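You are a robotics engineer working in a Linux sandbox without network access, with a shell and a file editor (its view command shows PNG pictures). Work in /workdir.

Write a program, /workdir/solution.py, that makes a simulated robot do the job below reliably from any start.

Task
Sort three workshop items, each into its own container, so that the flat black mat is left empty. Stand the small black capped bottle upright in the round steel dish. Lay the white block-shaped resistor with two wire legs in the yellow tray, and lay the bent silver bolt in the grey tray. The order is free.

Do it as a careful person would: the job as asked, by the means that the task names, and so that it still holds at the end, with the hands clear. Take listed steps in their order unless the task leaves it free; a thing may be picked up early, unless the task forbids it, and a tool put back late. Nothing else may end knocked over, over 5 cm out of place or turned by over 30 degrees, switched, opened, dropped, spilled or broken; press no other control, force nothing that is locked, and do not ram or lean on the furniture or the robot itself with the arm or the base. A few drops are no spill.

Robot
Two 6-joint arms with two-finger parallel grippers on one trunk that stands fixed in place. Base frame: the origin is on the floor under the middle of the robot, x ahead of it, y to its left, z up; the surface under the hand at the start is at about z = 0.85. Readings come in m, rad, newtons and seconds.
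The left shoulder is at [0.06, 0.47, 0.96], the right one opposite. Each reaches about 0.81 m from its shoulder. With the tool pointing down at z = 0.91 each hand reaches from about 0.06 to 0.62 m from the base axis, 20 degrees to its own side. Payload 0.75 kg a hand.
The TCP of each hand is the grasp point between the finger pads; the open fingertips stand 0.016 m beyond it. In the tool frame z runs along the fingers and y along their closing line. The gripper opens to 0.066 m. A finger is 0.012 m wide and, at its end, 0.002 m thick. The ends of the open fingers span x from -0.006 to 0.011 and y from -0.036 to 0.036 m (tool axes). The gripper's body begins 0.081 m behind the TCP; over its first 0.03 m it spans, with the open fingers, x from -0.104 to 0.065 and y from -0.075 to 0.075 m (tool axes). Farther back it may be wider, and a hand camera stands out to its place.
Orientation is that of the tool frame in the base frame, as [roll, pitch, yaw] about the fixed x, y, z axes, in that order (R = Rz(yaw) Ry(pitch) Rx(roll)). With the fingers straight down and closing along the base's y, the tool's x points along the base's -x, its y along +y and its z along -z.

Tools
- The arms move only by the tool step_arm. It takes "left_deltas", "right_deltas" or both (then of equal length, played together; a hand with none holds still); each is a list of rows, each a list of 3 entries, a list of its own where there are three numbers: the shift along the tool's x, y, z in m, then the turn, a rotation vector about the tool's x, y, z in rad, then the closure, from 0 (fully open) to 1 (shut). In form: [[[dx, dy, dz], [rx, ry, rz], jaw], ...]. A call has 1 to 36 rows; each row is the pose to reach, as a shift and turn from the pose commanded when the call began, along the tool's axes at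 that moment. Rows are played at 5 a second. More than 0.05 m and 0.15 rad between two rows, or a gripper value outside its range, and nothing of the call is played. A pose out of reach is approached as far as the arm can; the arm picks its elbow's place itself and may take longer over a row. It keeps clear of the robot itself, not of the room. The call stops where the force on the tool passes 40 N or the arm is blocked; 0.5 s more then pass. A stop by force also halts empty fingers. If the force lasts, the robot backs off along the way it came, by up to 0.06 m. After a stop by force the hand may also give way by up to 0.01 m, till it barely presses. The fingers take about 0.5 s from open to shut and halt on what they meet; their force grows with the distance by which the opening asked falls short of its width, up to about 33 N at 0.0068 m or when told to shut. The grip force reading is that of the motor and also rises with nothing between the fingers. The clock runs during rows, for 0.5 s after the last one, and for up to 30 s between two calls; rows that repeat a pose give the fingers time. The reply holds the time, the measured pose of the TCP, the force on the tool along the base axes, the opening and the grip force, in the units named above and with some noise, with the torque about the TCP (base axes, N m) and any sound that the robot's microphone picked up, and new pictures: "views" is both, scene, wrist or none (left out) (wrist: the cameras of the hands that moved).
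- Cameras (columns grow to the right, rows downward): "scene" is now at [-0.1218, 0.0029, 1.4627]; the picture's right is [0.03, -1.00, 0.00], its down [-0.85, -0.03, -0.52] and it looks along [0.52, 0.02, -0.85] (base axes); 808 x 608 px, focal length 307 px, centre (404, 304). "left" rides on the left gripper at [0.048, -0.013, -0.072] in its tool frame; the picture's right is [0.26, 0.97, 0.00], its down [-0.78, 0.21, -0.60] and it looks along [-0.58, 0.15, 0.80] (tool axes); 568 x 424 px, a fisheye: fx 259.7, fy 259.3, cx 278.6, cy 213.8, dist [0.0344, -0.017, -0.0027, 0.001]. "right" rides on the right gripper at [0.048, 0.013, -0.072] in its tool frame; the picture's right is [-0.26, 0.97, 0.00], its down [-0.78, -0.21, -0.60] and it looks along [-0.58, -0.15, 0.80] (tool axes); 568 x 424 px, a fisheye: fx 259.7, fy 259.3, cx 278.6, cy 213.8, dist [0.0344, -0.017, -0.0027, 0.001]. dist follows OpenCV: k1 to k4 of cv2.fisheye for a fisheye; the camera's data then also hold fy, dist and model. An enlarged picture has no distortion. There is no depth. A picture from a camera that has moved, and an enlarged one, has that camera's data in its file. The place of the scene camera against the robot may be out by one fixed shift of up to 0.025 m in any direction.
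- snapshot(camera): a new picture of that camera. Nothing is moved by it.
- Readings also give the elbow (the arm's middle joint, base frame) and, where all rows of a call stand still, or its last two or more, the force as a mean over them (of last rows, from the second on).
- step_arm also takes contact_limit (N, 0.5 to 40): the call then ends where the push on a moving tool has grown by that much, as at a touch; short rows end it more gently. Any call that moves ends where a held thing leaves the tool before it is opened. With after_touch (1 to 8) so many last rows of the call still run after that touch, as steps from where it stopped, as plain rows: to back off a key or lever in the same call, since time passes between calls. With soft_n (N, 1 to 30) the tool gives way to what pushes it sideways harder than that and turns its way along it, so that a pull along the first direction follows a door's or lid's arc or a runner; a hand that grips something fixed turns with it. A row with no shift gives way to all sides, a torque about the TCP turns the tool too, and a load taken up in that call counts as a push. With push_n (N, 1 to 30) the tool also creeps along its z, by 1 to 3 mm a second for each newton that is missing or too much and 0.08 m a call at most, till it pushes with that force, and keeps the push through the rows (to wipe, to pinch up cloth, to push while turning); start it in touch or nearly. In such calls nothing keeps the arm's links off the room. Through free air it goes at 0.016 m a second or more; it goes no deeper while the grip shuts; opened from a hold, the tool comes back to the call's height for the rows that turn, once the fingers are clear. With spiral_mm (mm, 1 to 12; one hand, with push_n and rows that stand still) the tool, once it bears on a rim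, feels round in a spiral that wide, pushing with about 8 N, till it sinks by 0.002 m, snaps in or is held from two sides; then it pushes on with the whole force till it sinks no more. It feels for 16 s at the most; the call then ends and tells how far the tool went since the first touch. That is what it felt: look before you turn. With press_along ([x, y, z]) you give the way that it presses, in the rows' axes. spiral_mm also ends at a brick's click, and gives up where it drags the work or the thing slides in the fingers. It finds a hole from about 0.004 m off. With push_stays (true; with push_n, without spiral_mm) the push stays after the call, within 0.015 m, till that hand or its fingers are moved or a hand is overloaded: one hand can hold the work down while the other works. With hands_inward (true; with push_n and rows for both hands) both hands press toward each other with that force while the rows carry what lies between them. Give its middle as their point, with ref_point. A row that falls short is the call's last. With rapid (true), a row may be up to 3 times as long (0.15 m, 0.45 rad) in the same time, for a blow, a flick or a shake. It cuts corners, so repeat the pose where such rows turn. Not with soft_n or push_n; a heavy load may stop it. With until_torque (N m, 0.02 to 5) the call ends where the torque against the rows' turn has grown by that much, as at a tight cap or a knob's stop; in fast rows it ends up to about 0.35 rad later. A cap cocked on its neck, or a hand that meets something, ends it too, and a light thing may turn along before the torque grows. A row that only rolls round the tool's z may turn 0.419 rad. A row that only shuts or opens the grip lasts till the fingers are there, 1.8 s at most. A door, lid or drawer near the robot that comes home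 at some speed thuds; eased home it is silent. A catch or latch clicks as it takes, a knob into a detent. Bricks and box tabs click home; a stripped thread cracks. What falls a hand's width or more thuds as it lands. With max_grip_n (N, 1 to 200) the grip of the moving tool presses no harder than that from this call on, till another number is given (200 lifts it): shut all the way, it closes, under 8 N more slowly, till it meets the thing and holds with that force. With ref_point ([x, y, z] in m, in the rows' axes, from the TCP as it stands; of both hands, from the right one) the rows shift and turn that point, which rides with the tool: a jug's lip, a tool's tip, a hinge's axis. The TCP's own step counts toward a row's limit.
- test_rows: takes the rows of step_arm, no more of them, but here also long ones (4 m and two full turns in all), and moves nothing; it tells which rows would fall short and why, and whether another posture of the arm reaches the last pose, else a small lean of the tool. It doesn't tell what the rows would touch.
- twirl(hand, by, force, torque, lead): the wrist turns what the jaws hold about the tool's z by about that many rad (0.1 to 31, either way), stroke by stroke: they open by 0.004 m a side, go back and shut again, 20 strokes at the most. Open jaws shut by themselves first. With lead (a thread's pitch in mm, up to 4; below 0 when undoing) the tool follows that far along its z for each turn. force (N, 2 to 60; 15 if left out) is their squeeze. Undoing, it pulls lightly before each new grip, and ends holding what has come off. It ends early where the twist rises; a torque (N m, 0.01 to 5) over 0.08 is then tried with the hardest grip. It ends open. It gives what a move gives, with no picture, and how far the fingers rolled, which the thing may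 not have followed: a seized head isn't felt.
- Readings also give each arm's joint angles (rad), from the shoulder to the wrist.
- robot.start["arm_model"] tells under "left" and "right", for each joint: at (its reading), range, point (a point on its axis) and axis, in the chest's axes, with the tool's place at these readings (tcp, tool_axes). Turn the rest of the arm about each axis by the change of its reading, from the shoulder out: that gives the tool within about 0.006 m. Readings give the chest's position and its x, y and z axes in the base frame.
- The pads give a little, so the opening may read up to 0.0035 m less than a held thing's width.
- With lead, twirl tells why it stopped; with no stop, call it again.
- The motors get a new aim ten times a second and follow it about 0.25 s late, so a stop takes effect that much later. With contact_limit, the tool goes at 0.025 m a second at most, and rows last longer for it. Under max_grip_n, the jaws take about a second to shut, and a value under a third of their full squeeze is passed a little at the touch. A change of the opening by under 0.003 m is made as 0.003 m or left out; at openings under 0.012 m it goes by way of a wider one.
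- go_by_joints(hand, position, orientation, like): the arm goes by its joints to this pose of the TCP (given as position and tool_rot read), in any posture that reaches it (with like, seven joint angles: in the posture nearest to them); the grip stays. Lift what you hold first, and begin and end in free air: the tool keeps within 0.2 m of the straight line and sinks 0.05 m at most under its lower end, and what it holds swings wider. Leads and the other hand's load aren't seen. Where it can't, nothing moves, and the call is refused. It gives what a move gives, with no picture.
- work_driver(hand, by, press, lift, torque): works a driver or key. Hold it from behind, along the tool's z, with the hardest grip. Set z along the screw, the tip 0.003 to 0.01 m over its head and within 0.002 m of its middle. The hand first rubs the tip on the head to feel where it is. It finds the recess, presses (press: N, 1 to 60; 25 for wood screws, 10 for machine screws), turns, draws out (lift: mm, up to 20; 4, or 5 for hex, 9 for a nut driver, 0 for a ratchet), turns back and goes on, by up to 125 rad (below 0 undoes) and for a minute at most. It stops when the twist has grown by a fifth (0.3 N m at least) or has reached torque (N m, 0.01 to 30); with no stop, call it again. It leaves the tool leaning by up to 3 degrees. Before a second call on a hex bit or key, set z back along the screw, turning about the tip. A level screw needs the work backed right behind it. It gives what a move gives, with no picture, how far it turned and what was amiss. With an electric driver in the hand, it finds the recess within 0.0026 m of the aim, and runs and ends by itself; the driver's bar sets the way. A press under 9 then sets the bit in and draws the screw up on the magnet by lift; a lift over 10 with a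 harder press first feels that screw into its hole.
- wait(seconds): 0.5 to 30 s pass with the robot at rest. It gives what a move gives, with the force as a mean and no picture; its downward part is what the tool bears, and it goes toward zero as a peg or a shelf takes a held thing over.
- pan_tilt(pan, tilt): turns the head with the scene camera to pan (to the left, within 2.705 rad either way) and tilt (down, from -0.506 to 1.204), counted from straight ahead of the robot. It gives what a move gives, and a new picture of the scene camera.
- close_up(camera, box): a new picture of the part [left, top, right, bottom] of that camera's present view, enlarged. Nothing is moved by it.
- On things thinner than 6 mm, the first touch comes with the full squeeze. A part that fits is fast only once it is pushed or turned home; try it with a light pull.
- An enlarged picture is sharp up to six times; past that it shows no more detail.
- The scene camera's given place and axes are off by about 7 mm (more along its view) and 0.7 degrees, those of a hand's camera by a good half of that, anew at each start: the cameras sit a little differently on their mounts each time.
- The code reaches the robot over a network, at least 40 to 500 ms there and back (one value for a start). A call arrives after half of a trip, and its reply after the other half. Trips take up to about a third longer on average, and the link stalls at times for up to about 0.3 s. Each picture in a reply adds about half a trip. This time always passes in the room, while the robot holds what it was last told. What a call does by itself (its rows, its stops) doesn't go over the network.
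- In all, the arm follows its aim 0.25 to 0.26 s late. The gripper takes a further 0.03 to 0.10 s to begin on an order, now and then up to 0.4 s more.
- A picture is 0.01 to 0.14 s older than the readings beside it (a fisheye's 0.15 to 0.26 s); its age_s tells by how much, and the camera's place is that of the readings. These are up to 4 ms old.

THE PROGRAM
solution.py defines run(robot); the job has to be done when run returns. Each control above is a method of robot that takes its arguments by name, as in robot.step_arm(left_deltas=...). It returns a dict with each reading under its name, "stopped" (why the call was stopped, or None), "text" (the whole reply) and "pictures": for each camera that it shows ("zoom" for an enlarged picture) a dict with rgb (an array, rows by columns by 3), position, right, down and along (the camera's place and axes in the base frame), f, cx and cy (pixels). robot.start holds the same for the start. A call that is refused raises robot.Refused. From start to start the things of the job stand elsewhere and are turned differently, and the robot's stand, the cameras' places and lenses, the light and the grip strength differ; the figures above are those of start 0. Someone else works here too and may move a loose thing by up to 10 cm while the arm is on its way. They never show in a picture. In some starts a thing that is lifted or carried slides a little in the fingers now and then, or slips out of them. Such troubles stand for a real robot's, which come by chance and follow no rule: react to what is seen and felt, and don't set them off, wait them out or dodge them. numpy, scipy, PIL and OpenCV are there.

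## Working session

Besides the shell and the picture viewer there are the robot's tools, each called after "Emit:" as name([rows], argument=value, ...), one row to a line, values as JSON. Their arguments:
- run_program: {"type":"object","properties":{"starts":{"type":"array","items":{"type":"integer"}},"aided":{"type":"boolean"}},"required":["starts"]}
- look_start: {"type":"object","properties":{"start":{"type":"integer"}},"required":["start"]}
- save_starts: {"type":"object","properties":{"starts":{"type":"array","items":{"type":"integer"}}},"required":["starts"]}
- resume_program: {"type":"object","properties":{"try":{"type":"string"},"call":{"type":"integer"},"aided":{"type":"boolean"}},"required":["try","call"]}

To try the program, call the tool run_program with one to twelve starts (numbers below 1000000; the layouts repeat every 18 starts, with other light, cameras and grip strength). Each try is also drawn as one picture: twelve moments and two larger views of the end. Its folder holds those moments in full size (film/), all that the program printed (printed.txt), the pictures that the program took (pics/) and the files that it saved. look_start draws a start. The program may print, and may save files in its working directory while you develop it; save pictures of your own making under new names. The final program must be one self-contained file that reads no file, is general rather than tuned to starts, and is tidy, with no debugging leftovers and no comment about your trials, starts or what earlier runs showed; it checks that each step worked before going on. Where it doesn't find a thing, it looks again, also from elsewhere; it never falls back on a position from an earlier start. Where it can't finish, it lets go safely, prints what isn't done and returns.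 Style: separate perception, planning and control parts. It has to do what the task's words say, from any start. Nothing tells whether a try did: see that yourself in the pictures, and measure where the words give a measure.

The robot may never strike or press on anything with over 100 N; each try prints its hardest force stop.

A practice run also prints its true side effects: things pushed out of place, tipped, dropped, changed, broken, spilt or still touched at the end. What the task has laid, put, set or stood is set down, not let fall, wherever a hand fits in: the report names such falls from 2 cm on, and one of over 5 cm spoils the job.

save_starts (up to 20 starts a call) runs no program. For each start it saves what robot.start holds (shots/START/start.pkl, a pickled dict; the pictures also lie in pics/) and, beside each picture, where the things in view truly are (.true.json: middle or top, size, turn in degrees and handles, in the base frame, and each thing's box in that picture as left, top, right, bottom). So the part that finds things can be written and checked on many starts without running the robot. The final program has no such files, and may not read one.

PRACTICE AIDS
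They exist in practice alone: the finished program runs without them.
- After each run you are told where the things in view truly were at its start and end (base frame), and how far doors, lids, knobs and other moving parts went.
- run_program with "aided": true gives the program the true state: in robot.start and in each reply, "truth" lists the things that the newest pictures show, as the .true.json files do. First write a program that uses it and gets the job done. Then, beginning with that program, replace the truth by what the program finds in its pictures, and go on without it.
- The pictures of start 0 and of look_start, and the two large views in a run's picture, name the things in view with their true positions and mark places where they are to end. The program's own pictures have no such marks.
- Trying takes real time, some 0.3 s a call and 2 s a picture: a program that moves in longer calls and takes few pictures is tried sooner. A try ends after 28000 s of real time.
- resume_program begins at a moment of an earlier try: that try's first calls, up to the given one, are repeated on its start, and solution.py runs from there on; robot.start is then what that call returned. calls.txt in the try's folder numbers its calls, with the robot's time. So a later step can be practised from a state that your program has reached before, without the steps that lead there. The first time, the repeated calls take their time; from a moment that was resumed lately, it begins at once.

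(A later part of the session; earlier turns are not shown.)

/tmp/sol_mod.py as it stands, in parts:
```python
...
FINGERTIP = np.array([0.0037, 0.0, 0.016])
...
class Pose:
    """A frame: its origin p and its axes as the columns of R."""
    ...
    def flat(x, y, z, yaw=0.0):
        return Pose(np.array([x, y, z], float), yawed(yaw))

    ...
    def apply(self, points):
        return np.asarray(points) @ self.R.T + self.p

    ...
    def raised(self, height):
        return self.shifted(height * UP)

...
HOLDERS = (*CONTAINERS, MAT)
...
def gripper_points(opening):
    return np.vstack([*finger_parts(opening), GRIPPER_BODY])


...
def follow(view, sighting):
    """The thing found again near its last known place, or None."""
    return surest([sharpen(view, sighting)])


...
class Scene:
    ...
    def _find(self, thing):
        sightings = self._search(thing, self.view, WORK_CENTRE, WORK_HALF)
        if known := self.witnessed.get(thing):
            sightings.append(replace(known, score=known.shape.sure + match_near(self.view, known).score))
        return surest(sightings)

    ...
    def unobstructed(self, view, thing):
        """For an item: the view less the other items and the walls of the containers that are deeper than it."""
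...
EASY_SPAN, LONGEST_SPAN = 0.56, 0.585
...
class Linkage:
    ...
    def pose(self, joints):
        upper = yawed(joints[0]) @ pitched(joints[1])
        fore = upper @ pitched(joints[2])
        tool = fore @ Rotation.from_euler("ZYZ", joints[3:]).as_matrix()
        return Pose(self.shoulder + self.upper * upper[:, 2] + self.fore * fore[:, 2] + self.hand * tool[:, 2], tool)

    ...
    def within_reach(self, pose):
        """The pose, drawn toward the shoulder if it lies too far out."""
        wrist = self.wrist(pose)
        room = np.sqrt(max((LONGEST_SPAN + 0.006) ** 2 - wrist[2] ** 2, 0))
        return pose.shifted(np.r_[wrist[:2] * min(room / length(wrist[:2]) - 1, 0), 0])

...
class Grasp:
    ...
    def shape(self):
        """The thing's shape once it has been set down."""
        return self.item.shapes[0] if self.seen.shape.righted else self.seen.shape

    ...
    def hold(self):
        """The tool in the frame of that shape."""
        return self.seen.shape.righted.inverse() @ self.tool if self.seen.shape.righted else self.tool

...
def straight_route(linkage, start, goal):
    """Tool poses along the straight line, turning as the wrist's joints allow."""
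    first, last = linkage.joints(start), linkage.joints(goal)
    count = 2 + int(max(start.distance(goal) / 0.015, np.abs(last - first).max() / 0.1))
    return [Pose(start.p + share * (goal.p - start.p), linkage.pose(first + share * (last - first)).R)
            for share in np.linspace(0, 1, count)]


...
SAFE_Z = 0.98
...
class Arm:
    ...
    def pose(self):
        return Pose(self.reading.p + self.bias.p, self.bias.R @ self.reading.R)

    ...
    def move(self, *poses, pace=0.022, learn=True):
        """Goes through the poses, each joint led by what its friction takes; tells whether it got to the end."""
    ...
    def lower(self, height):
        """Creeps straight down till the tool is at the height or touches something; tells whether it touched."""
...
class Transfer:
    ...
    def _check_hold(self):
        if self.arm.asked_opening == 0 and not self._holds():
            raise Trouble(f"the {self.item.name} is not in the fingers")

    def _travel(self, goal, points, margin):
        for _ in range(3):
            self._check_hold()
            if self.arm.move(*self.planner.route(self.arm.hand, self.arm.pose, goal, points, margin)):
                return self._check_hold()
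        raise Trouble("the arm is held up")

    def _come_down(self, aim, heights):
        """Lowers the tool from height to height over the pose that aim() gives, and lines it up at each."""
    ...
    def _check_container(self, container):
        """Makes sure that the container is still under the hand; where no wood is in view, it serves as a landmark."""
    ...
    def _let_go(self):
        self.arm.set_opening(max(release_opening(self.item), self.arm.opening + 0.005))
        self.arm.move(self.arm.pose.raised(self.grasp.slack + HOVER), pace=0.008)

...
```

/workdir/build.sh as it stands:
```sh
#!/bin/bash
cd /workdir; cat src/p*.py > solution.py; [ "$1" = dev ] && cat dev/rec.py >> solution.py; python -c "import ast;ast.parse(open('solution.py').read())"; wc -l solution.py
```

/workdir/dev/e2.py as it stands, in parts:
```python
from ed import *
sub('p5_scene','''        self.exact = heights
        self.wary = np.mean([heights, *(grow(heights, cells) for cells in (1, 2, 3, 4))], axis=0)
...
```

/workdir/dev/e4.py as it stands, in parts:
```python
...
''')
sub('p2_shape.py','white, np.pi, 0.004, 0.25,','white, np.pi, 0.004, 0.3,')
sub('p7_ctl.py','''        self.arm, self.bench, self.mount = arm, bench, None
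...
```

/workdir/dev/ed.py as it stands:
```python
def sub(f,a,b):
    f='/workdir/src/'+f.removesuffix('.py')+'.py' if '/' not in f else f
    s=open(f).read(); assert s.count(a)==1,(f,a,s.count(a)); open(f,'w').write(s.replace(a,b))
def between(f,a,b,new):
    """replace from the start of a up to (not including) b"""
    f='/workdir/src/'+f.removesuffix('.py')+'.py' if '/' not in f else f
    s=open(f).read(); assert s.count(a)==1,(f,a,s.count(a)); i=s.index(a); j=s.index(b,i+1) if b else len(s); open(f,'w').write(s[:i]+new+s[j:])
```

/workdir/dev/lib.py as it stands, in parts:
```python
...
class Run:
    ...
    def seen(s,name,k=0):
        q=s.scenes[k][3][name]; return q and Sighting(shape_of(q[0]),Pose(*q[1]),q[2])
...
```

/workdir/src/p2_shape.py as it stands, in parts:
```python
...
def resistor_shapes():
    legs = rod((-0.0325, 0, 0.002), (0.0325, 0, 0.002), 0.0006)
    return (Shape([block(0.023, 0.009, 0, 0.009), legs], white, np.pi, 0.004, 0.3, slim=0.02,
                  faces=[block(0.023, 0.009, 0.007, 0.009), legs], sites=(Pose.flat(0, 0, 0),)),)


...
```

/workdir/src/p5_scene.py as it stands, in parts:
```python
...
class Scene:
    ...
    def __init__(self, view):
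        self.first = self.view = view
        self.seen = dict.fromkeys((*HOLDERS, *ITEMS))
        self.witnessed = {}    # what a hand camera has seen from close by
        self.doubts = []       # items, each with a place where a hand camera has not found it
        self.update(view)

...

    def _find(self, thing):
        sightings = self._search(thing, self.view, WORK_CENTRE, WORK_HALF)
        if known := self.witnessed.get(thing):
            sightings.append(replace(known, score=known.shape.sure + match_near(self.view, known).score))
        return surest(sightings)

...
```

```bash
cd /workdir; cat src/p6_plan.py src/p7_ctl.py
```

```text
# ---------------------------------------------------------------------------------------------------
# Planning
# ---------------------------------------------------------------------------------------------------

EASY_SPAN, LONGEST_SPAN = 0.56, 0.585
HOVER, HEADROOM = 0.02, 0.01
RELAY_COST = 3.0


class Linkage:
    """An arm's geometry. Joints: waist, upper arm from upright, elbow bend, forearm roll, wrist pitch and roll."""
    LOWEST = np.array([-2.9, -1.5, 0.4, -2.9, 0.3, -2.85])
    HIGHEST = np.array([2.9, 1.3, 2.8, 2.9, 2.08, 2.85])

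    def __init__(self, model, chest):
        shoulder, elbow, wrist = np.array(model["point"])[[1, 3, 5]]
        self.shoulder = shoulder + chest
        self.upper, self.fore, self.hand = length(elbow - shoulder), length(wrist - elbow), length(model["tcp"] - wrist)

    def wrist(self, pose):
        return pose.p - self.hand * pose.R[:, 2] - self.shoulder

    def pose(self, joints):
        upper = yawed(joints[0]) @ pitched(joints[1])
        fore = upper @ pitched(joints[2])
        tool = fore @ Rotation.from_euler("ZYZ", joints[3:]).as_matrix()
        return Pose(self.shoulder + self.upper * upper[:, 2] + self.fore * fore[:, 2] + self.hand * tool[:, 2], tool)

    def joints(self, pose):
        wrist = self.wrist(pose)
        bend = np.arccos(np.clip((wrist @ wrist - self.upper ** 2 - self.fore ** 2) / (2 * self.upper * self.fore), -1, 1))
        waist = np.arctan2(wrist[1], wrist[0])
        lift = (np.arctan2(length(wrist[:2]), wrist[2])
                - np.arctan2(self.fore * np.sin(bend), self.upper + self.fore * np.cos(bend)))
        rest = (yawed(waist) @ pitched(lift + bend)).T @ pose.R
        return np.r_[waist, lift, bend, Rotation.from_matrix(rest).as_euler("ZYZ")]

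    def within_reach(self, pose):
        """The pose, drawn toward the shoulder if it lies too far out."""
        wrist = self.wrist(pose)
        room = np.sqrt(max((LONGEST_SPAN + 0.006) ** 2 - wrist[2] ** 2, 0))
        return pose.shifted(np.r_[wrist[:2] * min(room / length(wrist[:2]) - 1, 0), 0])

    def strain(self, pose):
        """The cost of holding the tool like this; infinite out of reach."""
        span = length(self.wrist(pose))
        if span > LONGEST_SPAN:
            return np.inf
        joints = self.joints(pose)
        if np.any(joints < self.LOWEST) or np.any(joints > self.HIGHEST):
            return np.inf
        return (max(span - EASY_SPAN, 0) / 0.02) ** 2 + 0.25 * (joints[5] / 2.5) ** 4


@dataclass
class Grasp:
    hand: str
    item: Item
    seen: Sighting
    tool: Pose             # in the frame of the thing as it is seen
    cost: float

    @property
    def shape(self):
        """The thing's shape once it has been set down."""
        return self.item.shapes[0] if self.seen.shape.righted else self.seen.shape

    @property
    def hold(self):
        """The tool in the frame of that shape."""
        return self.seen.shape.righted.inverse() @ self.tool if self.seen.shape.righted else self.tool

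    @property
    def slack(self):
        """How far the thing can slide down in the fingers before it is out of them."""
        return self.shape.height - self.hold.apply(FINGERTIP)[2]


@dataclass
class Target:
    holder: Holder         # None for a stop on the way, from where the other hand takes over
    pose: Pose
    cost: float


class Planner:
    """Chooses how to move one item, weighing reach, lean of the tool and room for the fingers."""

    def __init__(self, linkages, scene, item, relay_cost):
        self.linkages, self.scene, self.item, self.relay_cost = linkages, scene, item, relay_cost
        self.terrain = Terrain(scene, item)

    def _tool_cost(self, hand, tool, opening, rise):
        strain = sum(self.linkages[hand].strain(tool.raised(height)) for height in (0, rise)) / 2
        if strain == np.inf:
            return strain
        lean = np.arccos(np.clip(-tool.R[2, 2], -1, 1))
        return strain + (lean / 0.6) ** 2 + self.terrain.crowding(tool.apply(gripper_points(opening)))

    def grasps(self):
        seen = self.scene.seen[self.item]
        pitches = np.radians(np.arange(-60, 61, 6))
        rolls = np.radians([0, -5, 5, -10, 10] if seen.shape.period and not seen.shape.righted else [0])
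        fingers, outline = np.vstack(finger_parts(self.item.opening)), self._outline(seen.shape)
        for site, flip, pitch, roll in itertools.product(seen.shape.sites, (0, np.pi), pitches, rolls):
            axes = site.R @ yawed(flip) @ turn([roll, 0, 0]) @ pitched(pitch) @ TOOL_DOWN
            tool = Pose(site.p - axes @ FINGERTIP, axes)
            tool = tool.raised(site.p[2] - tool.apply(fingers)[:, 2].min())
            x, y, _ = (tool.inverse().apply(outline) - FINGERTIP).T
            hidden = np.mean((x < 0) & (np.abs(y) > self.item.width))
            rise = seen.shape.height + HOVER - site.p[2]
            for hand in self.linkages:
                cost = (2 * hidden + (roll / 0.11) ** 2
                        + self._tool_cost(hand, seen.pose @ tool, self.item.opening, rise))
                if cost < np.inf:
                    yield Grasp(hand, self.item, seen, tool, cost)

    def _outline(self, shape):
        return np.vstack([filled(part) for part in shape.parts])

    def home_targets(self, shape):
        """Places in the item's container, near its middle and along its length."""
        holder, outline = self.item.home, self._outline(shape)
        middle = self.scene.seen[holder].pose.raised(holder.floor_z - BENCH_Z)
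        if not shape.period:
            return [Target(holder, Pose.flat(*middle.p, yaw), 0.0) for yaw in np.arange(0, 2 * np.pi, np.pi / 12)]
        targets = []
        for flip in (0, np.pi):
            poses = [(middle @ Pose.flat(x, y, 0, flip + yaw), (x * x + y * y) / 0.012 ** 2 + (yaw / 0.3) ** 2)
                     for x, y, yaw in itertools.product(np.arange(-3, 4) * 0.003, np.arange(-3, 4) * 0.003,
                                                        np.arange(-2, 3) * 0.1)]
            options = [Target(holder, pose, cost + self.terrain.crowding(pose.apply(outline))) for pose, cost in poses]
            targets += sorted(options, key=lambda target: target.cost)[:16]
        return targets

    def relay_targets(self, shape, hand):
        """Free places on the bench that both hands reach, if the other hand is nearer to the item's container."""
        home = self.scene.seen[self.item.home].pose.p
        if hand == min(self.linkages, key=lambda hand: length(home - self.linkages[hand].shoulder)):
            return []
        room = np.vstack([cylinder(share * (shape.radius + 0.005), 0, 0) for share in np.linspace(0, 1, 6)])
        spots = []
        for x, y in itertools.product(np.arange(0.22, 0.46, 0.01), np.arange(-0.12, 0.121, 0.01)):
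            place = np.array([x, y, BENCH_Z])
            if self.terrain.clearance(place + room) > -0.005 and self.scene.is_bench(place + room):
                spans = [length((place - linkage.shoulder)[:2]) for linkage in self.linkages.values()]
                spots.append((sum(max(span - 0.5, 0) ** 2 for span in spans) / 0.07 ** 2, place))
        return [Target(None, Pose.flat(*place, yaw), self.relay_cost + cost)
                for cost, place in sorted(spots, key=lambda spot: spot[0])[:2]
                for yaw in np.arange(0, 2 * np.pi, np.pi / 6)]

    def _placing_cost(self, grasp, target):
        rise = (target.holder.depth if target.holder else 0) + grasp.slack + HEADROOM
        return target.cost + self._tool_cost(grasp.hand, target.pose @ grasp.hold, release_opening(self.item), rise)

    def best(self, grasps):
        """The cheapest pair of a grasp and a target, or None."""
        targets, least, choice = {}, np.inf, None
        for grasp in sorted(grasps, key=lambda grasp: grasp.cost):
            if grasp.cost >= least:
                break
            if grasp.hand not in targets:
                targets[grasp.hand] = self.home_targets(grasp.shape) + self.relay_targets(grasp.shape, grasp.hand)
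            for target in targets[grasp.hand]:
                if grasp.cost + target.cost < least and (cost := grasp.cost + self._placing_cost(grasp, target)) < least:
                    least, choice = cost, (grasp, target)
        return choice

    def route(self, hand, start, goal, points, margin):
        """Tool poses from start to goal that keep the points (in the tool frame) above all in between."""
        poses = straight_route(self.linkages[hand], start, goal)
        needed = np.array([pose.p[2] + max(margin - self.terrain.clearance(pose.apply(points)), 0)
                           for pose in poses])
        heights = np.minimum(np.maximum.accumulate(needed), np.maximum.accumulate(needed[::-1])[::-1])
        return [start, *(pose.raised(height - pose.p[2]) for pose, height in zip(poses, heights)), goal]


def release_opening(item):
    return 1.25 * item.width + 0.004


def straight_route(linkage, start, goal):
    """Tool poses along the straight line, turning as the wrist's joints allow."""
    first, last = linkage.joints(start), linkage.joints(goal)
    count = 2 + int(max(start.distance(goal) / 0.015, np.abs(last - first).max() / 0.1))
    return [Pose(start.p + share * (goal.p - start.p), linkage.pose(first + share * (last - first)).R)
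            for share in np.linspace(0, 1, count)]


# ---------------------------------------------------------------------------------------------------
# Control
# ---------------------------------------------------------------------------------------------------

SIDES = {"left": 1, "right": -1}
SAFE_Z = 0.98


class Friction:
    """How far each joint's command has to lead the joint before it moves, backward and forward."""

    def __init__(self, linkage):
        self.linkage = linkage
        self.learned = np.zeros((2, 6))

    def lead(self, joints, forward):
        lever = length(self.linkage.wrist(self.linkage.pose(joints))[:2]) - 0.45
        usual = np.array([[-2.3, -37 - 81 * lever, -14, -1.5, -3, -3], [2.3, -5.5 - 41 * lever, -0.5, 1.5, 3, 3]])
        return (usual / 1000 + self.learned)[forward.astype(int), np.arange(6)]

    def learn(self, joints, forward, moved, lead):
        """Takes in the lead at which the joints that were to move have come to rest."""
        surprise = np.clip(lead - self.lead(joints, forward), -0.012, 0.012) * moved
        self.learned += np.where([~forward, forward], 0.9, 0.4) * surprise


class Arm:
    """One arm with its gripper. Poses are true ones; the readings are off by a bias that pictures reveal."""

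    def __init__(self, robot, hand):
        self.robot, self.hand = robot, hand
        self.linkage = Linkage(robot.start["arm_model"][hand], robot.start["chest position"])
        self.friction = Friction(self.linkage)
        self.bias = Pose.flat(0, 0, 0)
        self._read(robot.start)
        self.command, self.asked_opening = self.reading, self.opening

    def _read(self, reply):
        self.reply = reply
        self.reading = Pose(np.array(reply[self.hand + "_position"]),
                            Rotation.from_euler("xyz", reply[self.hand + "_tool_rot"]).as_matrix())
        self.opening = reply[self.hand + "_opening"]
        self.lift = reply.get(self.hand + "_mean force", reply[self.hand + "_wrist_force"])[2]

    @property
    def pose(self):
        return Pose(self.reading.p + self.bias.p, self.bias.R @ self.reading.R)

    def is_at(self, pose):
        self.bias = Pose(pose.p - self.reading.p, pose.R @ self.reading.R.T)

    def _as_read(self, pose):
        return self.linkage.within_reach(Pose(pose.p - self.bias.p, self.bias.R.T @ pose.R))

    def _play(self, commands):
        """Plays commanded poses as rows; tells whether all of them were played."""
        jaw = float(np.clip(1 - self.asked_opening / FULL_OPENING, 0, 1))
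        steps = [self.command.inverse() @ command for command in commands]
        rows = [[step.p.tolist(), turn_vector(step.R).tolist(), jaw] for step in steps]
        try:
            self._read(self.robot.step_arm(**{self.hand + "_deltas": rows}))
        except self.robot.Refused as refusal:
            print(f"The {self.hand} arm did not move: {refusal}")
            return False
        cut_short = bool(self.reply["stopped"]) or "is now the measured" in self.reply["text"]
        self.command = self.reading if cut_short else commands[-1]
        return not cut_short

    def _schedule(self, poses, pace):
        """Joint angles for each row along the poses, starting and ending gently."""
        corners = np.array([self.linkage.joints(pose) for pose in (self.reading, *map(self._as_read, poses))])
        corners[1:] = np.clip(corners[1:], Linkage.LOWEST - 0.1, Linkage.HIGHEST + 0.1)
        ends = [self.linkage.pose(joints) for joints in corners]
        way = np.cumsum([0] + [max(a.distance(b) / pace, a.angle(b) / 0.1, 1e-6) for a, b in itertools.pairwise(ends)])
        count = int(np.ceil(way[-1])) + (2 if way[-1] > 1 else 0)
        speeds = np.minimum(np.minimum(np.arange(count) + 1, count - np.arange(count)) / 3, 1)
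        marks = np.cumsum(np.r_[0, speeds]) / speeds.sum() * way[-1]
        return np.array([np.interp(marks, way, column) for column in corners.T]).T

    def move(self, *poses, pace=0.022, learn=True):
        """Goes through the poses, each joint led by what its friction takes; tells whether it got to the end."""
        path = self._schedule(poses, pace)
        lead = self.linkage.joints(self.command) - path[0]
        anchor, forward, moved, commands = path[0].copy(), np.zeros(6, bool), np.zeros(6, bool), []
        for joints in path[1:]:
            going = np.abs(joints - anchor) > 0.0012
            forward = np.where(going, joints > anchor, forward)
            anchor, moved = np.where(going, joints, anchor), moved | going
            lead = np.where(moved, self.friction.lead(joints, forward), lead)
            commands.append(self.linkage.pose(joints + lead))
        commands += commands[-1:] * 2
        while commands:
            batch, commands = (commands, []) if len(commands) <= 30 else (commands[:26], commands[26:])
            if not self._play(batch):
                return False
        if learn:
            joints = self.linkage.joints(self.reading)
            self.friction.learn(joints, forward, moved, self.linkage.joints(self.command) - joints)
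        return True

    def lower(self, height):
        """Creeps straight down till the tool is at the height or touches something; tells whether it touched."""
        free, aim = min(max(self.lift, 4.0), 8.0), self.pose.p[2]
        while (left := self.pose.p[2] - height) > 0.0005:
            aim = min(aim, self.pose.p[2]) - min(0.7 * left + 0.0003, 0.003)
            if not self.move(self.pose.raised(aim - self.pose.p[2]), pace=0.003, learn=False):
                return True
            lag = self.pose.p[2] - aim
            if lag > 0.008 or self.lift > free + 5 and lag > min(left, 0.0035):
                return True
        return False

    def set_opening(self, opening):
        self.asked_opening = opening
        self._play([self.command] * 4)

    def park(self):
        """Goes up and out to the side, where it hides nothing of the bench from the head camera."""
        rest = Pose(np.array([0.27, 0.52 * SIDES[self.hand], 1.1]), TOOL_DOWN)
        if self.pose.p[2] < SAFE_Z:
            self.move(self.pose.raised(SAFE_Z - self.pose.p[2]), pace=0.012)
        self.move(*straight_route(self.linkage, self.pose, rest), pace=0.028)
        self._anchor()

    def _anchor(self):
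        """Makes sure of the commanded pose, which is not among the readings."""
        pose = self.reading
        orientation = Rotation.from_matrix(pose.R).as_euler("xyz").tolist()
        try:
            self._read(self.robot.go_by_joints(hand=self.hand, position=pose.p.tolist(), orientation=orientation))
            self.command = pose
        except self.robot.Refused as refusal:
            print(f"The {self.hand} arm stays as it is: {refusal}")


class HandCamera:
    """Takes pictures with an arm's camera and corrects the arm's pose by them."""

    def __init__(self, arm, bench):
        self.arm, self.bench, self.mount = arm, bench, None
        self.on_map = False    # whether the last picture could be matched to the map

    def calibrate(self):
        """Finds where the camera sits on the tool, from a picture of the fingers over the bench."""
        arm = self.arm
        for x, y in ((0.27, 0.44), (0.24, 0.38), (0.3, 0.5), (0.3, 0.3), (0.22, 0.2)):
            arm.move(Pose(np.array([x, y * SIDES[arm.hand], 1.0]), TOOL_DOWN))
            view = View(arm.robot.close_up(camera=arm.hand, box=[150, 90, 410, 285])["pictures"]["zoom"])
            self.mount = fit_mount(view.at(arm.reading.inverse() @ view.pose), arm.opening)
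            if self.mount:
                self.look()
                return
        raise Trouble(f"the {arm.hand} camera doesn't make out its fingers")

    def look(self):
        arm = self.arm
        view = View(arm.robot.snapshot(camera=arm.hand)["pictures"][arm.hand]).at(self.mount)
        view = without_gripper(view, arm.opening)
        placed = self.bench.place(view.at(arm.pose @ self.mount), (0.02, 0.07))
        self.on_map = placed is not None
        if placed:
            arm.is_at(placed.pose @ self.mount.inverse())
        return view.at(arm.pose @ self.mount)


class HeadCamera:
    """Takes sharp, wide pictures of the bench, always from the same place."""

    def __init__(self, robot):
        self.robot, self.pose = robot, None
        self.whole = View(robot.pan_tilt(pan=0.0, tilt=0.9)["pictures"]["scene"])

    def look(self):
        half = np.array([0.37, 0.2775]) * self.whole.focal
        middles = self.whole.project(WORK_CENTRE - [0.03, 0, 0]) + np.outer([-0.5, 0, 0.5], [self.whole.focal[0], 0])
        boxes = np.rint(np.c_[middles - half, middles + half]).astype(int).tolist()
        view = stitch([View(self.robot.close_up(camera="scene", box=box)["pictures"]["zoom"]) for box in boxes])
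        if self.pose is None:
            mat = surest(candidates(view, MAT.shape, WORK_CENTRE, WORK_HALF))
            self.pose = true_head_view(view, mat.pose).pose if mat else view.pose
        return view.at(self.pose)
```

```bash
cd /workdir; cat src/p8_task.py; cat dev/rec.py dev/sab.py dev/ed.py dev/s.py dev/lib.py
```

```text
# ---------------------------------------------------------------------------------------------------
# Task
# ---------------------------------------------------------------------------------------------------

ATTEMPTS, ATTEMPTS_IN_A_ROW = 8, 3
LEEWAY = 0.018    # how far an item may lie from where it was seen without calling for a new plan
RELEASE_GAP = 0.0025    # keeps the opening fingertips from dragging the container along
LOOKOUTS = ((0.28, 0.38), (0.45, 0.38), (0.45, 0.23), (0.28, 0.23), (0.28, 0.07), (0.45, 0.07))


class Transfer:
    """Moves one item with one hand, from where it lies to its target."""

    def __init__(self, camera, planner, grasp):
        self.camera, self.arm, self.planner, self.grasp = camera, camera.arm, planner, grasp
        self.scene, self.item, self.seen = planner.scene, grasp.item, grasp.seen
        self.load = [grasp.hold.inverse().apply(filled(part)) for part in grasp.shape.parts]

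    def do(self, target):
        source = self._reach()
        self.scene.forget(self.item)
        try:
            self.arm.set_opening(0.0)
            self._set_down(target.pose @ self.grasp.hold, target.holder)
        except Trouble:
            self._put_back(source)
            raise
        self._check_placed(target)

    def _holds(self):
        return 0.45 * self.item.width < self.arm.opening < self.item.width + 0.005

    def _check_hold(self):
        if self.arm.asked_opening == 0 and not self._holds():
            raise Trouble(f"the {self.item.name} is not in the fingers")

    def _travel(self, goal, points, margin):
        for _ in range(3):
            self._check_hold()
            if self.arm.move(*self.planner.route(self.arm.hand, self.arm.pose, goal, points, margin)):
                return self._check_hold()
        raise Trouble("the arm is held up")

    def _come_down(self, aim, heights):
        """Lowers the tool from height to height over the pose that aim() gives, and lines it up at each."""
        arm = self.arm
        for height in (*heights, None):
            for _ in range(3):
                goal = aim()
                if length((goal.p - arm.pose.p)[:2]) < 0.0035 and goal.angle(arm.pose) < 0.06:
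                    break
                arm.move(goal.raised(arm.pose.p[2] - goal.p[2]), pace=0.008)
            if height and not arm.move(goal.raised(height), pace=0.008):
                self._check_hold()
                raise Trouble("the hand was stopped on its way down")
        return goal

    def _reach(self):
        """Brings the open fingers around the item; returns the tool's pose there."""
        over = self.seen.shape.height - self.grasp.tool.apply(FINGERTIP)[2]
        self.arm.asked_opening = self.item.opening
        self._travel((self.seen.pose @ self.grasp.tool).raised(over + HOVER), gripper_points(self.item.opening), HOVER)
        self._recognise()
        goal = self._come_down(self._aim_at_item, (over + 0.006, 0.005))
        self.arm.lower(goal.p[2] + (0.0005 if self.camera.on_map else -0.003))
        return goal

    def _recognise(self):
        """Makes sure from close by that the item lies as the plan has it."""
        view = self.camera.look()
        seen = shows_well(view, self.seen) and self.scene.spot(self.item, view, self.seen.pose.p, 0.045)
        if seen and (seen.shape is not self.seen.shape or seen.pose.distance(self.seen.pose) > LEEWAY):
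            self.scene.witness(self.item, seen)
            raise Trouble(f"the {self.item.name} lies otherwise than it seemed")

    def _aim_at_item(self):
        view = self.scene.unobstructed(self.camera.look(), self.item)
        if shows_well(view, self.seen):
            seen = follow(view, self.seen)
            if seen.pose.distance(self.grasp.seen.pose) > LEEWAY if seen else match_near(view, self.seen).score < 0.08:
                self.scene.doubt(self.item)
                raise Trouble(f"the {self.item.name} is no longer where it was")
            self.seen = seen or self.seen
        return self.seen.pose @ self.grasp.tool

    def _check_container(self, container):
        """Makes sure that the container is still under the hand; where no wood is in view, it serves as a landmark."""
        view = self.camera.look().without([self.arm.pose.apply(part) for part in self.load], 6)
        known = self.scene.seen[container]
        if not self.camera.on_map and (seen := follow(view, known)):
            self.arm.is_at(self.arm.pose.shifted(known.pose.p - seen.pose.p))
        elif has_moved(view, known):
            self.scene.forget(container)
            raise Trouble(f"the {container.name} is no longer where it was")

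    def _set_down(self, goal, container=None):
        """Carries the item, high enough in case it slides, lowers it by touch and lets go."""
        def aim():
            self._check_hold()
            self.camera.look()
            return goal

        arm, slack, depth = self.arm, self.grasp.slack, container.depth if container else 0.0
        self._travel(goal.raised(depth + slack + HEADROOM), np.vstack([gripper_points(self.item.width), *self.load]),
                     slack + HEADROOM)
        if container:
            self._check_container(container)
        self._come_down(aim, [height for height in (depth + 0.006, slack + 0.002) if height > slack])
        if arm.lower(goal.p[2] + RELEASE_GAP):
            arm.move(arm.pose.raised(RELEASE_GAP))
        self._check_hold()
        self._let_go()

    def _let_go(self):
        self.arm.set_opening(max(release_opening(self.item), self.arm.opening + 0.005))
        self.arm.move(self.arm.pose.raised(self.grasp.slack + HOVER), pace=0.008)

    def _put_back(self, source):
        """Returns the item to where it was picked up or, failing that, sets it down where the hand is."""
        try:
            self._check_hold()
            self._set_down(source)
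        except Trouble:
            if self._holds():
                self.arm.lower(BENCH_Z + self.grasp.hold.p[2])
            self._let_go()

    def _check_placed(self, target):
        view = self.scene.unobstructed(self.camera.look(), self.item)
        seen = follow(view, Sighting(self.grasp.shape, target.pose, 0.0))
        if seen and seen.pose.distance(target.pose) < 0.012:
            self.scene.witness(self.item, seen)


class Job:
    """Sorts the items one by one, with a fresh look at the bench after each attempt."""

    def __init__(self, robot):
        self.arms = {hand: Arm(robot, hand) for hand in SIDES}
        for arm in self.arms.values():
            arm.park()
        self.head = HeadCamera(robot)
        self.scene = Scene(self.head.look())
        bench = BenchMap(self.scene.view)
        self.cameras = {hand: HandCamera(arm, bench) for hand, arm in self.arms.items()}
        self.relay_costs = dict.fromkeys(ITEMS, RELAY_COST)

    def unsorted(self):
        return [item for item in ITEMS if not self.scene.is_home(item)]

    def do(self):
        attempts = dict.fromkeys(ITEMS, 0)
        while waiting := [item for item in self.unsorted() if attempts[item] < ATTEMPTS]:
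            item = min(waiting, key=lambda item: attempts[item] // ATTEMPTS_IN_A_ROW)
            attempts[item] += 1
            try:
                if missing := [thing for thing in (item.home, item) if not self.scene.seen[thing]]:
                    attempts[item] += 1
                    self._look_around(missing[0])
                else:
                    self._transfer(item)
            except Trouble as trouble:
                print(f"Looking again: {trouble}.")
            self.scene.update(self.head.look())

    @contextmanager
    def _using(self, hand):
        """The hand's camera, ready for use; the arm is parked again afterwards."""
        camera = self.cameras[hand]
        try:
            if not camera.mount:
                camera.calibrate()
            yield camera
        finally:
            camera.arm.park()

    def _transfer(self, item):
        linkages = {hand: arm.linkage for hand, arm in self.arms.items()}
        planner = Planner(linkages, self.scene, item, self.relay_costs[item])
        choice = planner.best(planner.grasps())
        if not choice:
            self.scene.doubt(item)
            raise Trouble(f"the {item.name} is out of reach")
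        grasp, target = choice
        with self._using(grasp.hand) as camera:
            Transfer(camera, planner, grasp).do(target)
        if not target.holder:
            self.relay_costs[item] *= 10

    def _look_around(self, thing):
        """Passes the hand cameras over the bench, to see what is hidden from the head."""
        for hand, side in SIDES.items():
            with self._using(hand) as camera:
                arm = camera.arm
                for x, y in LOOKOUTS:
                    above = Pose(np.array([x + 0.04, y * side, SAFE_Z]), TOOL_DOWN)
                    arm.move(*straight_route(arm.linkage, arm.pose, above))
                    if seen := self.scene.spot(thing, camera.look(), np.array([x, y * side, BENCH_Z]), 0.11):
                        self.scene.witness(thing, seen)
                        return
        raise Trouble(f"the {thing.name} is nowhere to be seen")


def run(robot):
    job = Job(robot)
    job.do()
    for item in job.unsorted():
        print(f"Not done: the {item.name} is not in the {item.home.name}.")
    if not job.unsorted():
        print("Done: all three items are in their containers.")


# ---- development recorder (not part of the final program) ----
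import pickle, traceback, time
np.set_printoptions(suppress=True, precision=1, linewidth=200)
LOG, EV, TXT, TRUTH = [], [], [], {}
def note(*a): TXT.append('[%d %.0fs] ' % (len(LOG) - 1, NOW[0]) + ' '.join(str(x) for x in a))
NOW = [0.0]
class Proxy:
    def __init__(s, robot):
        s._r = robot; s.start = robot.start; s.Refused = robot.Refused; LOG.append(robot.start)
    def __getattr__(s, name):
        def call(**k):
            try: r = getattr(s._r, name)(**k)
            except s.Refused as e:
                note('REFUSED', name, e); raise
            LOG.append(dict(r, call=name, args=k)); NOW[0] = r.get('time_s', NOW[0])
            for t in r.get('truth', []):
                if 'centre' in t and t['name'] in ('flux bottle', 'bent bolt', 'power resistor', 'parts tray', 'scrap tray', 'steel parts dish'):
                    o = TRUTH.get(t['name']); TRUTH['now ' + t['name']] = t
                    if o is None or length(np.subtract(o['centre'], t['centre'])) > 0.0012 or abs(o['yaw'] - t['yaw']) > 1.5 or abs(o['tilt'] - t['tilt']) > 1.5:
                        note('   truth', t['name'], t['centre'], 'yaw', t['yaw'], 'tilt', t['tilt'], t['foot_top_z']); TRUTH[t['name']] = t
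            if r.get('stopped') or 'is now the measured' in r.get('text', ''): note('STOP', r['stopped'], '|', r['text'].split('time_s')[0][:260].replace('\n', ' '))
            if 'sound' in r.get('text', '').lower(): note('SOUND', [l for l in r['text'].split('\n') if 'sound' in l.lower()])
            return r
        return call
def hook(owner, name):
    def deco(f):
        old = owner[name] if isinstance(owner, dict) else getattr(owner, name)
        new = lambda *a, **k: f(old, *a, **k)
        owner.__setitem__(name, new) if isinstance(owner, dict) else setattr(owner, name, new)
    return deco
def P(p): return (np.array(p) * 1e3).round(1)
def T(pose): return (pose.p.copy(), pose.R.copy())
@hook(Arm, 'move')
def _(old, s, *poses, **k):
    ok = old(s, *poses, **k); g = poses[-1]
    note(' move', s.hand[0], 'tip', P(g.apply(FINGERTIP)), 'err', P(s.pose.p - g.p), '%.1fdeg' % np.degrees(s.pose.angle(g)), 'F', np.array(s.reply[s.hand + '_wrist_force']).round(), 'op %.1f' % (s.opening * 1e3), '' if ok else 'CUT')
    return ok
@hook(Arm, 'set_opening')
def _(old, s, o, **k):
    old(s, o, **k); note(' grip', s.hand[0], o, '-> %.1f' % (s.opening * 1e3), s.reply[s.hand + '_grip_force'], 'tip', P(s.pose.apply(FINGERTIP)))
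@hook(BenchMap, 'place')
def _(old, s, v, sp):
    r = old(s, v, sp)
    if r is None: note('PLACE FAILED')
    return r
@hook(HandCamera, 'look')
def _(old, s, *a, **k):
    b = s.arm.pose; v = old(s, *a, **k); a = s.arm
    note(' look', a.hand[0], 'tip', P(a.pose.apply(FINGERTIP)), 'shift', P(a.pose.apply(FINGERTIP) - b.apply(FINGERTIP)), '%.1fdeg' % np.degrees(b.angle(a.pose)), 'bias', P(a.bias.p), np.degrees(turn_vector(a.bias.R)))
    EV.append(('look', len(LOG) - 1, a.hand, T(v.pose), T(a.pose), a.opening)); return v
@hook(Scene, 'spot')
def _(old, s, t, v, c, h):
    r = old(s, t, v, c, h); note('  spot', t.name, r and '%d %.2f %s' % (key(r.shape)[1], r.score, P(r.pose.p - c))); return r
@hook(globals(), 'has_moved')
def _(old, v, k):
    r = old(v, k); note('  MOVED' if r else '  stays', key(k.shape)[0], '%.2f' % match_near(v, k).score); return r
@hook(Arm, 'lower')
def _(old, s, h):
    r = old(s, h); note(' lower', 'touched' if r else '', 'left %.1f' % (1e3 * (s.pose.p[2] - h))); return r
NAMES = {BOTTLE: 'flux bottle', BOLT: 'bent bolt', RESISTOR: 'power resistor'}
@hook(Transfer, '_check_hold')
def _(old, s):
    t = TRUTH.get('now ' + NAMES[s.item]); a = s.arm
    if t and a.asked_opening == 0:
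        if 'off' not in TRUTH: TRUTH['off'] = (s.seen.pose.p - t['centre']) * [1, 1, 0]
        rel = a.pose.inverse() @ Pose.flat(*(t['centre'] + TRUTH['off']), np.radians(t['yaw']))
        if hasattr(s, 'rel'):
            d = a.pose.R @ (rel.p - s.rel.p); ang = np.degrees(rel.angle(s.rel))
            if length(d) > 0.016 or abs(d[2]) > 0.005 or abs(t['tilt'] - s.tilt) > 9 or ang > 8:
                note('SLIDE', s.item.name, 'world', P(d), 'tool', P(rel.p - s.rel.p), 'turn %.0f' % ang, 'tilt', s.tilt, t['tilt'], 'op %.1f' % (1e3 * a.opening)); s.rel, s.tilt = rel, t['tilt']
        else: s.rel, s.tilt = rel, t['tilt']
    old(s)
@hook(HandCamera, 'calibrate')
def _(old, s):
    r = old(s); note(' mount', s.mount and P(s.mount.p)); return r
@hook(globals(), 'follow')
def _(old, v, s):
    r = old(v, s); q = r or sharpen(v, s)
    if v.fisheye is not None or r is None: note('  follow', '' if r else 'LOST', '%.2f' % q.score, 'shift', P(q.pose.p - s.pose.p)[:2], '%.1fdeg' % np.degrees(wrap(q.pose.yaw - s.pose.yaw)))
    EV.append(('follow', len(LOG) - 1, key(s.shape), T(s.pose), T(q.pose), q.score)); return r
def key(shape):
    for t in (MAT, *CONTAINERS):
        if t.shape is shape: return (t.name, 0)
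    for t in ITEMS:
        if shape in t.shapes: return (t.name, t.shapes.index(shape))
@hook(Scene, 'update')
def _(old, s, v):
    old(s, v); EV.append(('scene', len(LOG) - 1, T(v.pose), {k.name: q and (key(q.shape), T(q.pose), q.score) for k, q in s.seen.items()}))
    note('SCENE', '; '.join(k.name.split()[0] + (' -' if q is None else ' %d %.2f %s y%.0f' % (key(q.shape)[1], q.score, P(q.pose.p).round().astype(int), np.degrees(q.pose.yaw))) for k, q in s.seen.items()), 'home', [s.is_home(i) for i in ITEMS])
@hook(Planner, 'best')
def _(old, s, gs):
    c = old(s, gs)
    if c:
        g, t = c; tool = g.seen.pose @ g.tool
        note('PLAN', s.item.name, g.hand, 'cost %.2f %.2f' % (g.cost, s._placing_cost(g, t)), 'lean %.0f roll %.0f' % (np.degrees(np.arccos(min(1, -tool.R[2, 2]))), np.degrees(np.arcsin(tool.R[2, 1]))), t.holder and t.holder.name, P(t.pose.p), 'y%.0f' % np.degrees(t.pose.yaw))
        EV.append(('plan', len(LOG) - 1, key(g.shape), g.hand, T(g.hold), T(t.pose)))
    return c
_tinit = Trouble.__init__
Trouble.__init__ = lambda s, *a: (note('TROUBLE', *a), _tinit(s, *a))[1]
_run = run
def run(robot):
    try: _run(Proxy(robot))
    except BaseException:
        note(traceback.format_exc()); raise
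    finally:
        open('dev.txt', 'w').write('\n'.join(TXT) + '\n')
        for r in LOG:
            r['pictures'] = {c: dict({k: v for k, v in p.items() if k != 'rgb'}, png=cv2.imencode('.png', p['rgb'])[1]) for c, p in r.get('pictures', {}).items()}
        pickle.dump(LOG, open('log.pkl', 'wb')); pickle.dump(EV, open('ev.pkl', 'wb'))

# ---- development: staged mishaps ----
DONE = set()
@hook(Transfer, '_travel')
def _(old, s, goal, points, margin):
    a = s.arm
    if a.asked_opening == 0 and s.item.name in DROP and s.item not in DONE:
        DONE.add(s.item)
        rng = np.random.default_rng(int(LOG[0]['pictures']['scene']['rgb'][::7, ::7].sum()) + len(DONE))
        route = s.planner.route(a.hand, a.pose, goal, points, margin); n = max(2, int(len(route) * rng.uniform(0.05, 1.05)))
        a.move(*route[:n]); note('STAGED DROP', s.item.name, n, len(route))
        a.set_opening(s.item.width + 0.006); a.move(a.pose.raised(0.02)); a.set_opening(0.0)
    old(s, goal, points, margin)
def sub(f,a,b):
    f='/workdir/src/'+f.removesuffix('.py')+'.py' if '/' not in f else f
    s=open(f).read(); assert s.count(a)==1,(f,a,s.count(a)); open(f,'w').write(s.replace(a,b))
def between(f,a,b,new):
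    """replace from the start of a up to (not including) b"""
    f='/workdir/src/'+f.removesuffix('.py')+'.py' if '/' not in f else f
    s=open(f).read(); assert s.count(a)==1,(f,a,s.count(a)); i=s.index(a); j=s.index(b,i+1) if b else len(s); open(f,'w').write(s[:i]+new+s[j:])
import sys,glob,re
# short digest of runs: python s.py <run number or prefix> [regex]
pat=re.compile(sys.argv[2] if len(sys.argv)>2 else r'SLIDE|MOVED|PLAN|TROUBLE|STOP|SOUND|LOST|REFUSED|Error|CUT|line ')
for d in sorted(glob.glob('/workdir/runs/'+sys.argv[1]+'*')):
    try: L=open(d+'/dev.txt').read().split('\n')
    except FileNotFoundError: print(d,'no log'); continue
    print('==',d.split('/')[-1],'fails',sum('PLACE FAILED' in l for l in L),'looks',sum(' look ' in l for l in L))
    for l in L:
        if pat.search(l): print(l[:210])
import glob,sys,types
_src=''.join(open(f).read() for f in sorted(glob.glob('/workdir/src/p*.py')))
open('/tmp/sol_mod.py','w').write(_src)
sys.path.insert(0,'/tmp'); sys.dont_write_bytecode=True
from sol_mod import *
from data import load
import pickle,time
from PIL import Image
np.set_printoptions(suppress=True,precision=2,linewidth=200)
def truth(LOG):
    T={}
    for r in LOG[:12]:
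        for t in r.get('truth',[]):
            if 'centre' in t or t['name'] not in T: T[t['name']]=t
    return T
def tpos(t): return np.array(t.get('centre',t.get('top')))
def draw(img,view,s,col=(0,255,0),scale=1,off=(0,0)):
    for part in s.shape.parts:
        px=(view.project(s.pose.apply(part))+0.5-off)*scale-0.5
        cv2.polylines(img,[cv2.convexHull(np.rint(px*16).astype(np.int32))],True,col,1,cv2.LINE_AA,shift=4)
def crop(view,sights,c,w,h,scale):
    u=view.project(c); x0,y0=int(u[0]-w/2),int(u[1]-h/2)
    im=np.array(Image.fromarray(view.rgb).crop((x0,y0,x0+w,y0+h)).resize((int(w*scale),int(h*scale)),Image.BICUBIC))
    for s in sights: draw(im,view,s,scale=scale,off=(x0,y0))
    return im
def sheet(ims,cols,path='/tmp/a.png'):
    h=max(i.shape[0] for i in ims); w=max(i.shape[1] for i in ims)
    W=np.zeros((h*((len(ims)+cols-1)//cols),w*cols,3),np.uint8)
    for k,i in enumerate(ims):
        if i.ndim==2: i=np.dstack([i]*3)
        W[(k//cols)*h:(k//cols)*h+i.shape[0],(k%cols)*w:(k%cols)*w+i.shape[1]]=i
    Image.fromarray(W).save(path)
class Run:
    def __init__(s,d):
        s.d=d if '/' in d else sorted(glob.glob('/workdir/runs/*_start'+d))[-1]
        s.LOG=load(s.d); s.EV=pickle.load(open(s.d+'/ev.pkl','rb'))
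        s.looks={e[1]:e for e in s.EV if e[0]=='look'}; s.scenes=[e for e in s.EV if e[0]=='scene']
    def head(s,k=0):
        e=s.scenes[k]; return stitch([View(s.LOG[i]['pictures']['zoom']) for i in range(e[1]-2,e[1]+1)]).at(Pose(*e[2]))
    def raw(s,i): return View(next(iter(s.LOG[i]['pictures'].values())))
    def view(s,i):
        _,_,h,cam,tool,op=s.looks[i]; cam,tool=Pose(*cam),Pose(*tool)
        return without_gripper(s.raw(i).at(tool.inverse()@cam),op).at(cam)
    def tool(s,i): return Pose(*s.looks[i][4])
    def seen(s,name,k=0):
        q=s.scenes[k][3][name]; return q and Sighting(shape_of(q[0]),Pose(*q[1]),q[2])
def finger_masks(op): return [np.vstack([f,f[-4:]+[0.03,0,0]]) for f in finger_parts(op)]
def shape_of(k):
    t=next(t for t in (MAT,*CONTAINERS,*ITEMS) if t.name==k[0]); return t.shapes[k[1]] if hasattr(t,'shapes') else t.shape
def label(im,t):
    im=np.ascontiguousarray(im); cv2.putText(im,str(t),(4,16),cv2.FONT_HERSHEY_SIMPLEX,0.55,(0,255,255),2); return im
def masked(v):
    im=v.rgb.copy(); cv2.drawContours(im,cv2.findContours(v.clear,cv2.RETR_LIST,cv2.CHAIN_APPROX_NONE)[0],-1,(0,255,0),1); return im
```

```bash
cd /workdir/dev; cat > e20.py <<'EOF'
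from ed import *
sub('p2_shape',"sites=(Pose.flat(0, 0, 0),)),)","sites=(Pose.flat(0, 0, 0.0015),)),)")
sub('p6_plan',"""EASY_SPAN, LONGEST_SPAN = 0.56, 0.585
HOVER, HEADROOM = 0.02, 0.01
RELAY_COST = 3.0
""","""EASY_SPAN, LONGEST_SPAN = 0.555, 0.578    # from the shoulder to the wrist
HOVER = 0.02
RELAY_COST, COST_LIMIT = 3.0, 45.0
""")
sub('p6_plan','''    def within_reach(self, pose):
        """The pose, drawn toward the shoulder if it lies too far out."""
        wrist = self.wrist(pose)
        room = np.sqrt(max((LONGEST_SPAN + 0.006) ** 2 - wrist[2] ** 2, 0))
''','''    def within(self, span, pose):
        """The pose, drawn toward the shoulder if the wrist lies farther from it than the span."""
        wrist = self.wrist(pose)
        room = np.sqrt(max(span ** 2 - wrist[2] ** 2, 0))
''')
sub('p6_plan','''        return self.shape.height - self.hold.apply(FINGERTIP)[2]
''','''        return self.shape.height - self.hold.apply(FINGERTIP)[2]

    @property
    def headroom(self):
        """How high the thing is carried over others: room for it to slide, but no long way to fall."""
        return min(self.slack + 0.01, 0.038)

    @property
    def release_gap(self):
        """How far above the floor the thing is let go, so that the fingertips don't drag the container along."""
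        return max(0.006 - self.hold.apply(FINGERTIP)[2], 0.002)
''')
sub('p6_plan',"+ grasp.slack + HEADROOM\n","+ grasp.headroom\n")
sub('p6_plan',"targets, least, choice = {}, np.inf, None","targets, least, choice = {}, COST_LIMIT, None")
sub('p7_ctl',"self.linkage.within_reach(Pose(","self.linkage.within(LONGEST_SPAN + 0.01, Pose(")
between('p7_ctl',"    def lower(self, height):","    def set_opening",'''    def lower(self, height):
        """Creeps straight down till the tool is at the height or touches something; tells whether it touched."""
        free, aim, stops = min(max(self.lift, 4.0), 8.0), self.pose.p[2], 0
        while (left := self.pose.p[2] - height) > 0.0005:
            aim = min(aim, self.pose.p[2]) - min(0.7 * left + 0.0003, 0.003)
            stops += not self.move(self.pose.raised(aim - self.pose.p[2]), pace=0.003, learn=False)
            lag = self.pose.p[2] - aim
            if stops > 1 or lag > 0.008 or self.lift > free + 5 and lag > min(left, 0.0035):
                return True
        return False

''')
between('p7_ctl',"        if self.pose.p[2] < SAFE_Z:\n","        self._anchor()\n",'''        for _ in range(4):
            if self._rise() and self.move(*straight_route(self.linkage, self.pose, rest), pace=0.028):
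                break
''')
sub('p7_ctl','''    def _anchor(self):''','''    def _rise(self):
        rise = SAFE_Z - self.pose.p[2]
        return rise < 0.01 or self.move(self.pose.raised(rise / 2),
                                        self.linkage.within(EASY_SPAN, self.pose.raised(rise)), pace=0.012)

    def _anchor(self):''')
sub('p8_task',"RELEASE_GAP = 0.0025    # keeps the opening fingertips from dragging the container along\n","")
between('p8_task',"        arm, slack, depth = self.arm","        self._check_hold()\n        self._let_go()",'''        arm, grasp, depth = self.arm, self.grasp, container.depth if container else 0.0
        self._travel(goal.raised(depth + grasp.headroom), np.vstack([gripper_points(self.item.width), *self.load]),
                     grasp.headroom)
        if container:
            self._check_container(container)
        self._come_down(aim, [height for height in (depth + 0.006, grasp.headroom - 0.006)
                              if height > grasp.headroom - 0.007])
        if arm.lower(goal.p[2] + grasp.release_gap):
            arm.move(arm.pose.raised(grasp.release_gap))
''')
between('p5_scene',"        self.view = view\n        for thing, last in","    def _find(self",'''        self.view, before = view, dict(self.seen)
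        for thing, last in before.items():
            again = last and follow(self.unobstructed(view, thing), last)
            self.seen[thing] = again if again and again.score > 0.85 * last.score else None
        for thing, last in before.items():
            found = self.seen[thing] or self._find(thing)
            covered = thing in HOLDERS and last and (not found or found.score < 0.75 * last.score)
            self.seen[thing] = last if covered else found

''')
EOF
python e20.py && cd .. && ./build.sh dev && grep -n "HEADROOM\|RELEASE_GAP\|within_reach" src/*.py dev/rec.py; cat dev/t33.py; cat dev/t35.py
```

```text
1621 solution.py
from lib import *
import sys
for st in sys.argv[1:]:
    R=Run(st); st0=R.LOG[0]; v=R.head(0); S=Scene.__new__(Scene); S.view=S.first=v; S.seen={t:R.seen(t.name,0) for t in (*HOLDERS,*ITEMS)}
    L={h:Linkage(st0['arm_model'][h],st0['chest position']) for h in SIDES}
    out=[]
    for it in ITEMS:
        rc=RELAY_COST
        for n in range(3):
            P=Planner(L,S,it,rc); c=P.best(P.grasps())
            if not c: out.append('none'); break
            g,t=c; tool=g.seen.pose@g.tool
            out.append('%s %s %.1f+%.1f l%.0f r%.0f %s'%(it.name[:4],g.hand[0],g.cost,P._placing_cost(g,t),np.degrees(np.arccos(min(1,-tool.R[2,2]))),np.degrees(np.arcsin(tool.R[2,1])),((S.seen[it.home].pose.inverse()@t.pose).p*1e3).round()[:2] if t.holder else 'RELAY'))
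            S.seen[it]=Sighting(g.shape,t.pose,1)
            if t.holder: break
            rc*=10
    print(st,' | '.join(out),flush=True)
import glob,re,sys
for d in sorted(glob.glob('/workdir/runs/'+sys.argv[1]+'*')):
    L=open(d+'/dev.txt').read().split('\n'); item=None
    for i,l in enumerate(L):
        if 'PLAN' in l: item=l.split('PLAN')[1].split(); plan=' '.join(item[:1]+item[5:9])
        if re.search(r'grip \w 0.0 ',l) and item[0]!='bottle':
            mv=[x for x in L[:i] if ' move ' in x][-1]; lo=[x for x in L[:i] if ' lower ' in x][-1]
            f=lambda s,k:[float(x) for x in re.search(k+r' \[([^\]]*)\]',s).group(1).split()]
            z0=f(mv,'tip')[2]+f(mv,'err')[2]; z1=f(l,'tip')[2]
            j=next(k for k in range(i+1,len(L)) if ' grip ' in L[k])
            tr=[x for x in L[i:j] if 'truth' in x and item[0] in x]
            tilts=[re.search(r'tilt (\S+)',x).group(1) for x in tr]
            mv2=[x for x in L[:j] if ' move ' in x][-1]; lo2=[x for x in L[:j] if ' lower ' in x][-1]
            zt=f(mv2,'tip')[2]+f(mv2,'err')[2]
            print(d[-2:],plan,'|',lo.split('lower')[1],'F',f(mv,'F')[2],'z %.1f->%.1f'%(z0,z1),'op',l.split('->')[1].split()[0],'| tilts',tilts[-4:],'|',lo2.split('lower')[1],'tip %.1f'%zt,tr[-1].split('tilt')[1][-16:] if tr else '')
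```

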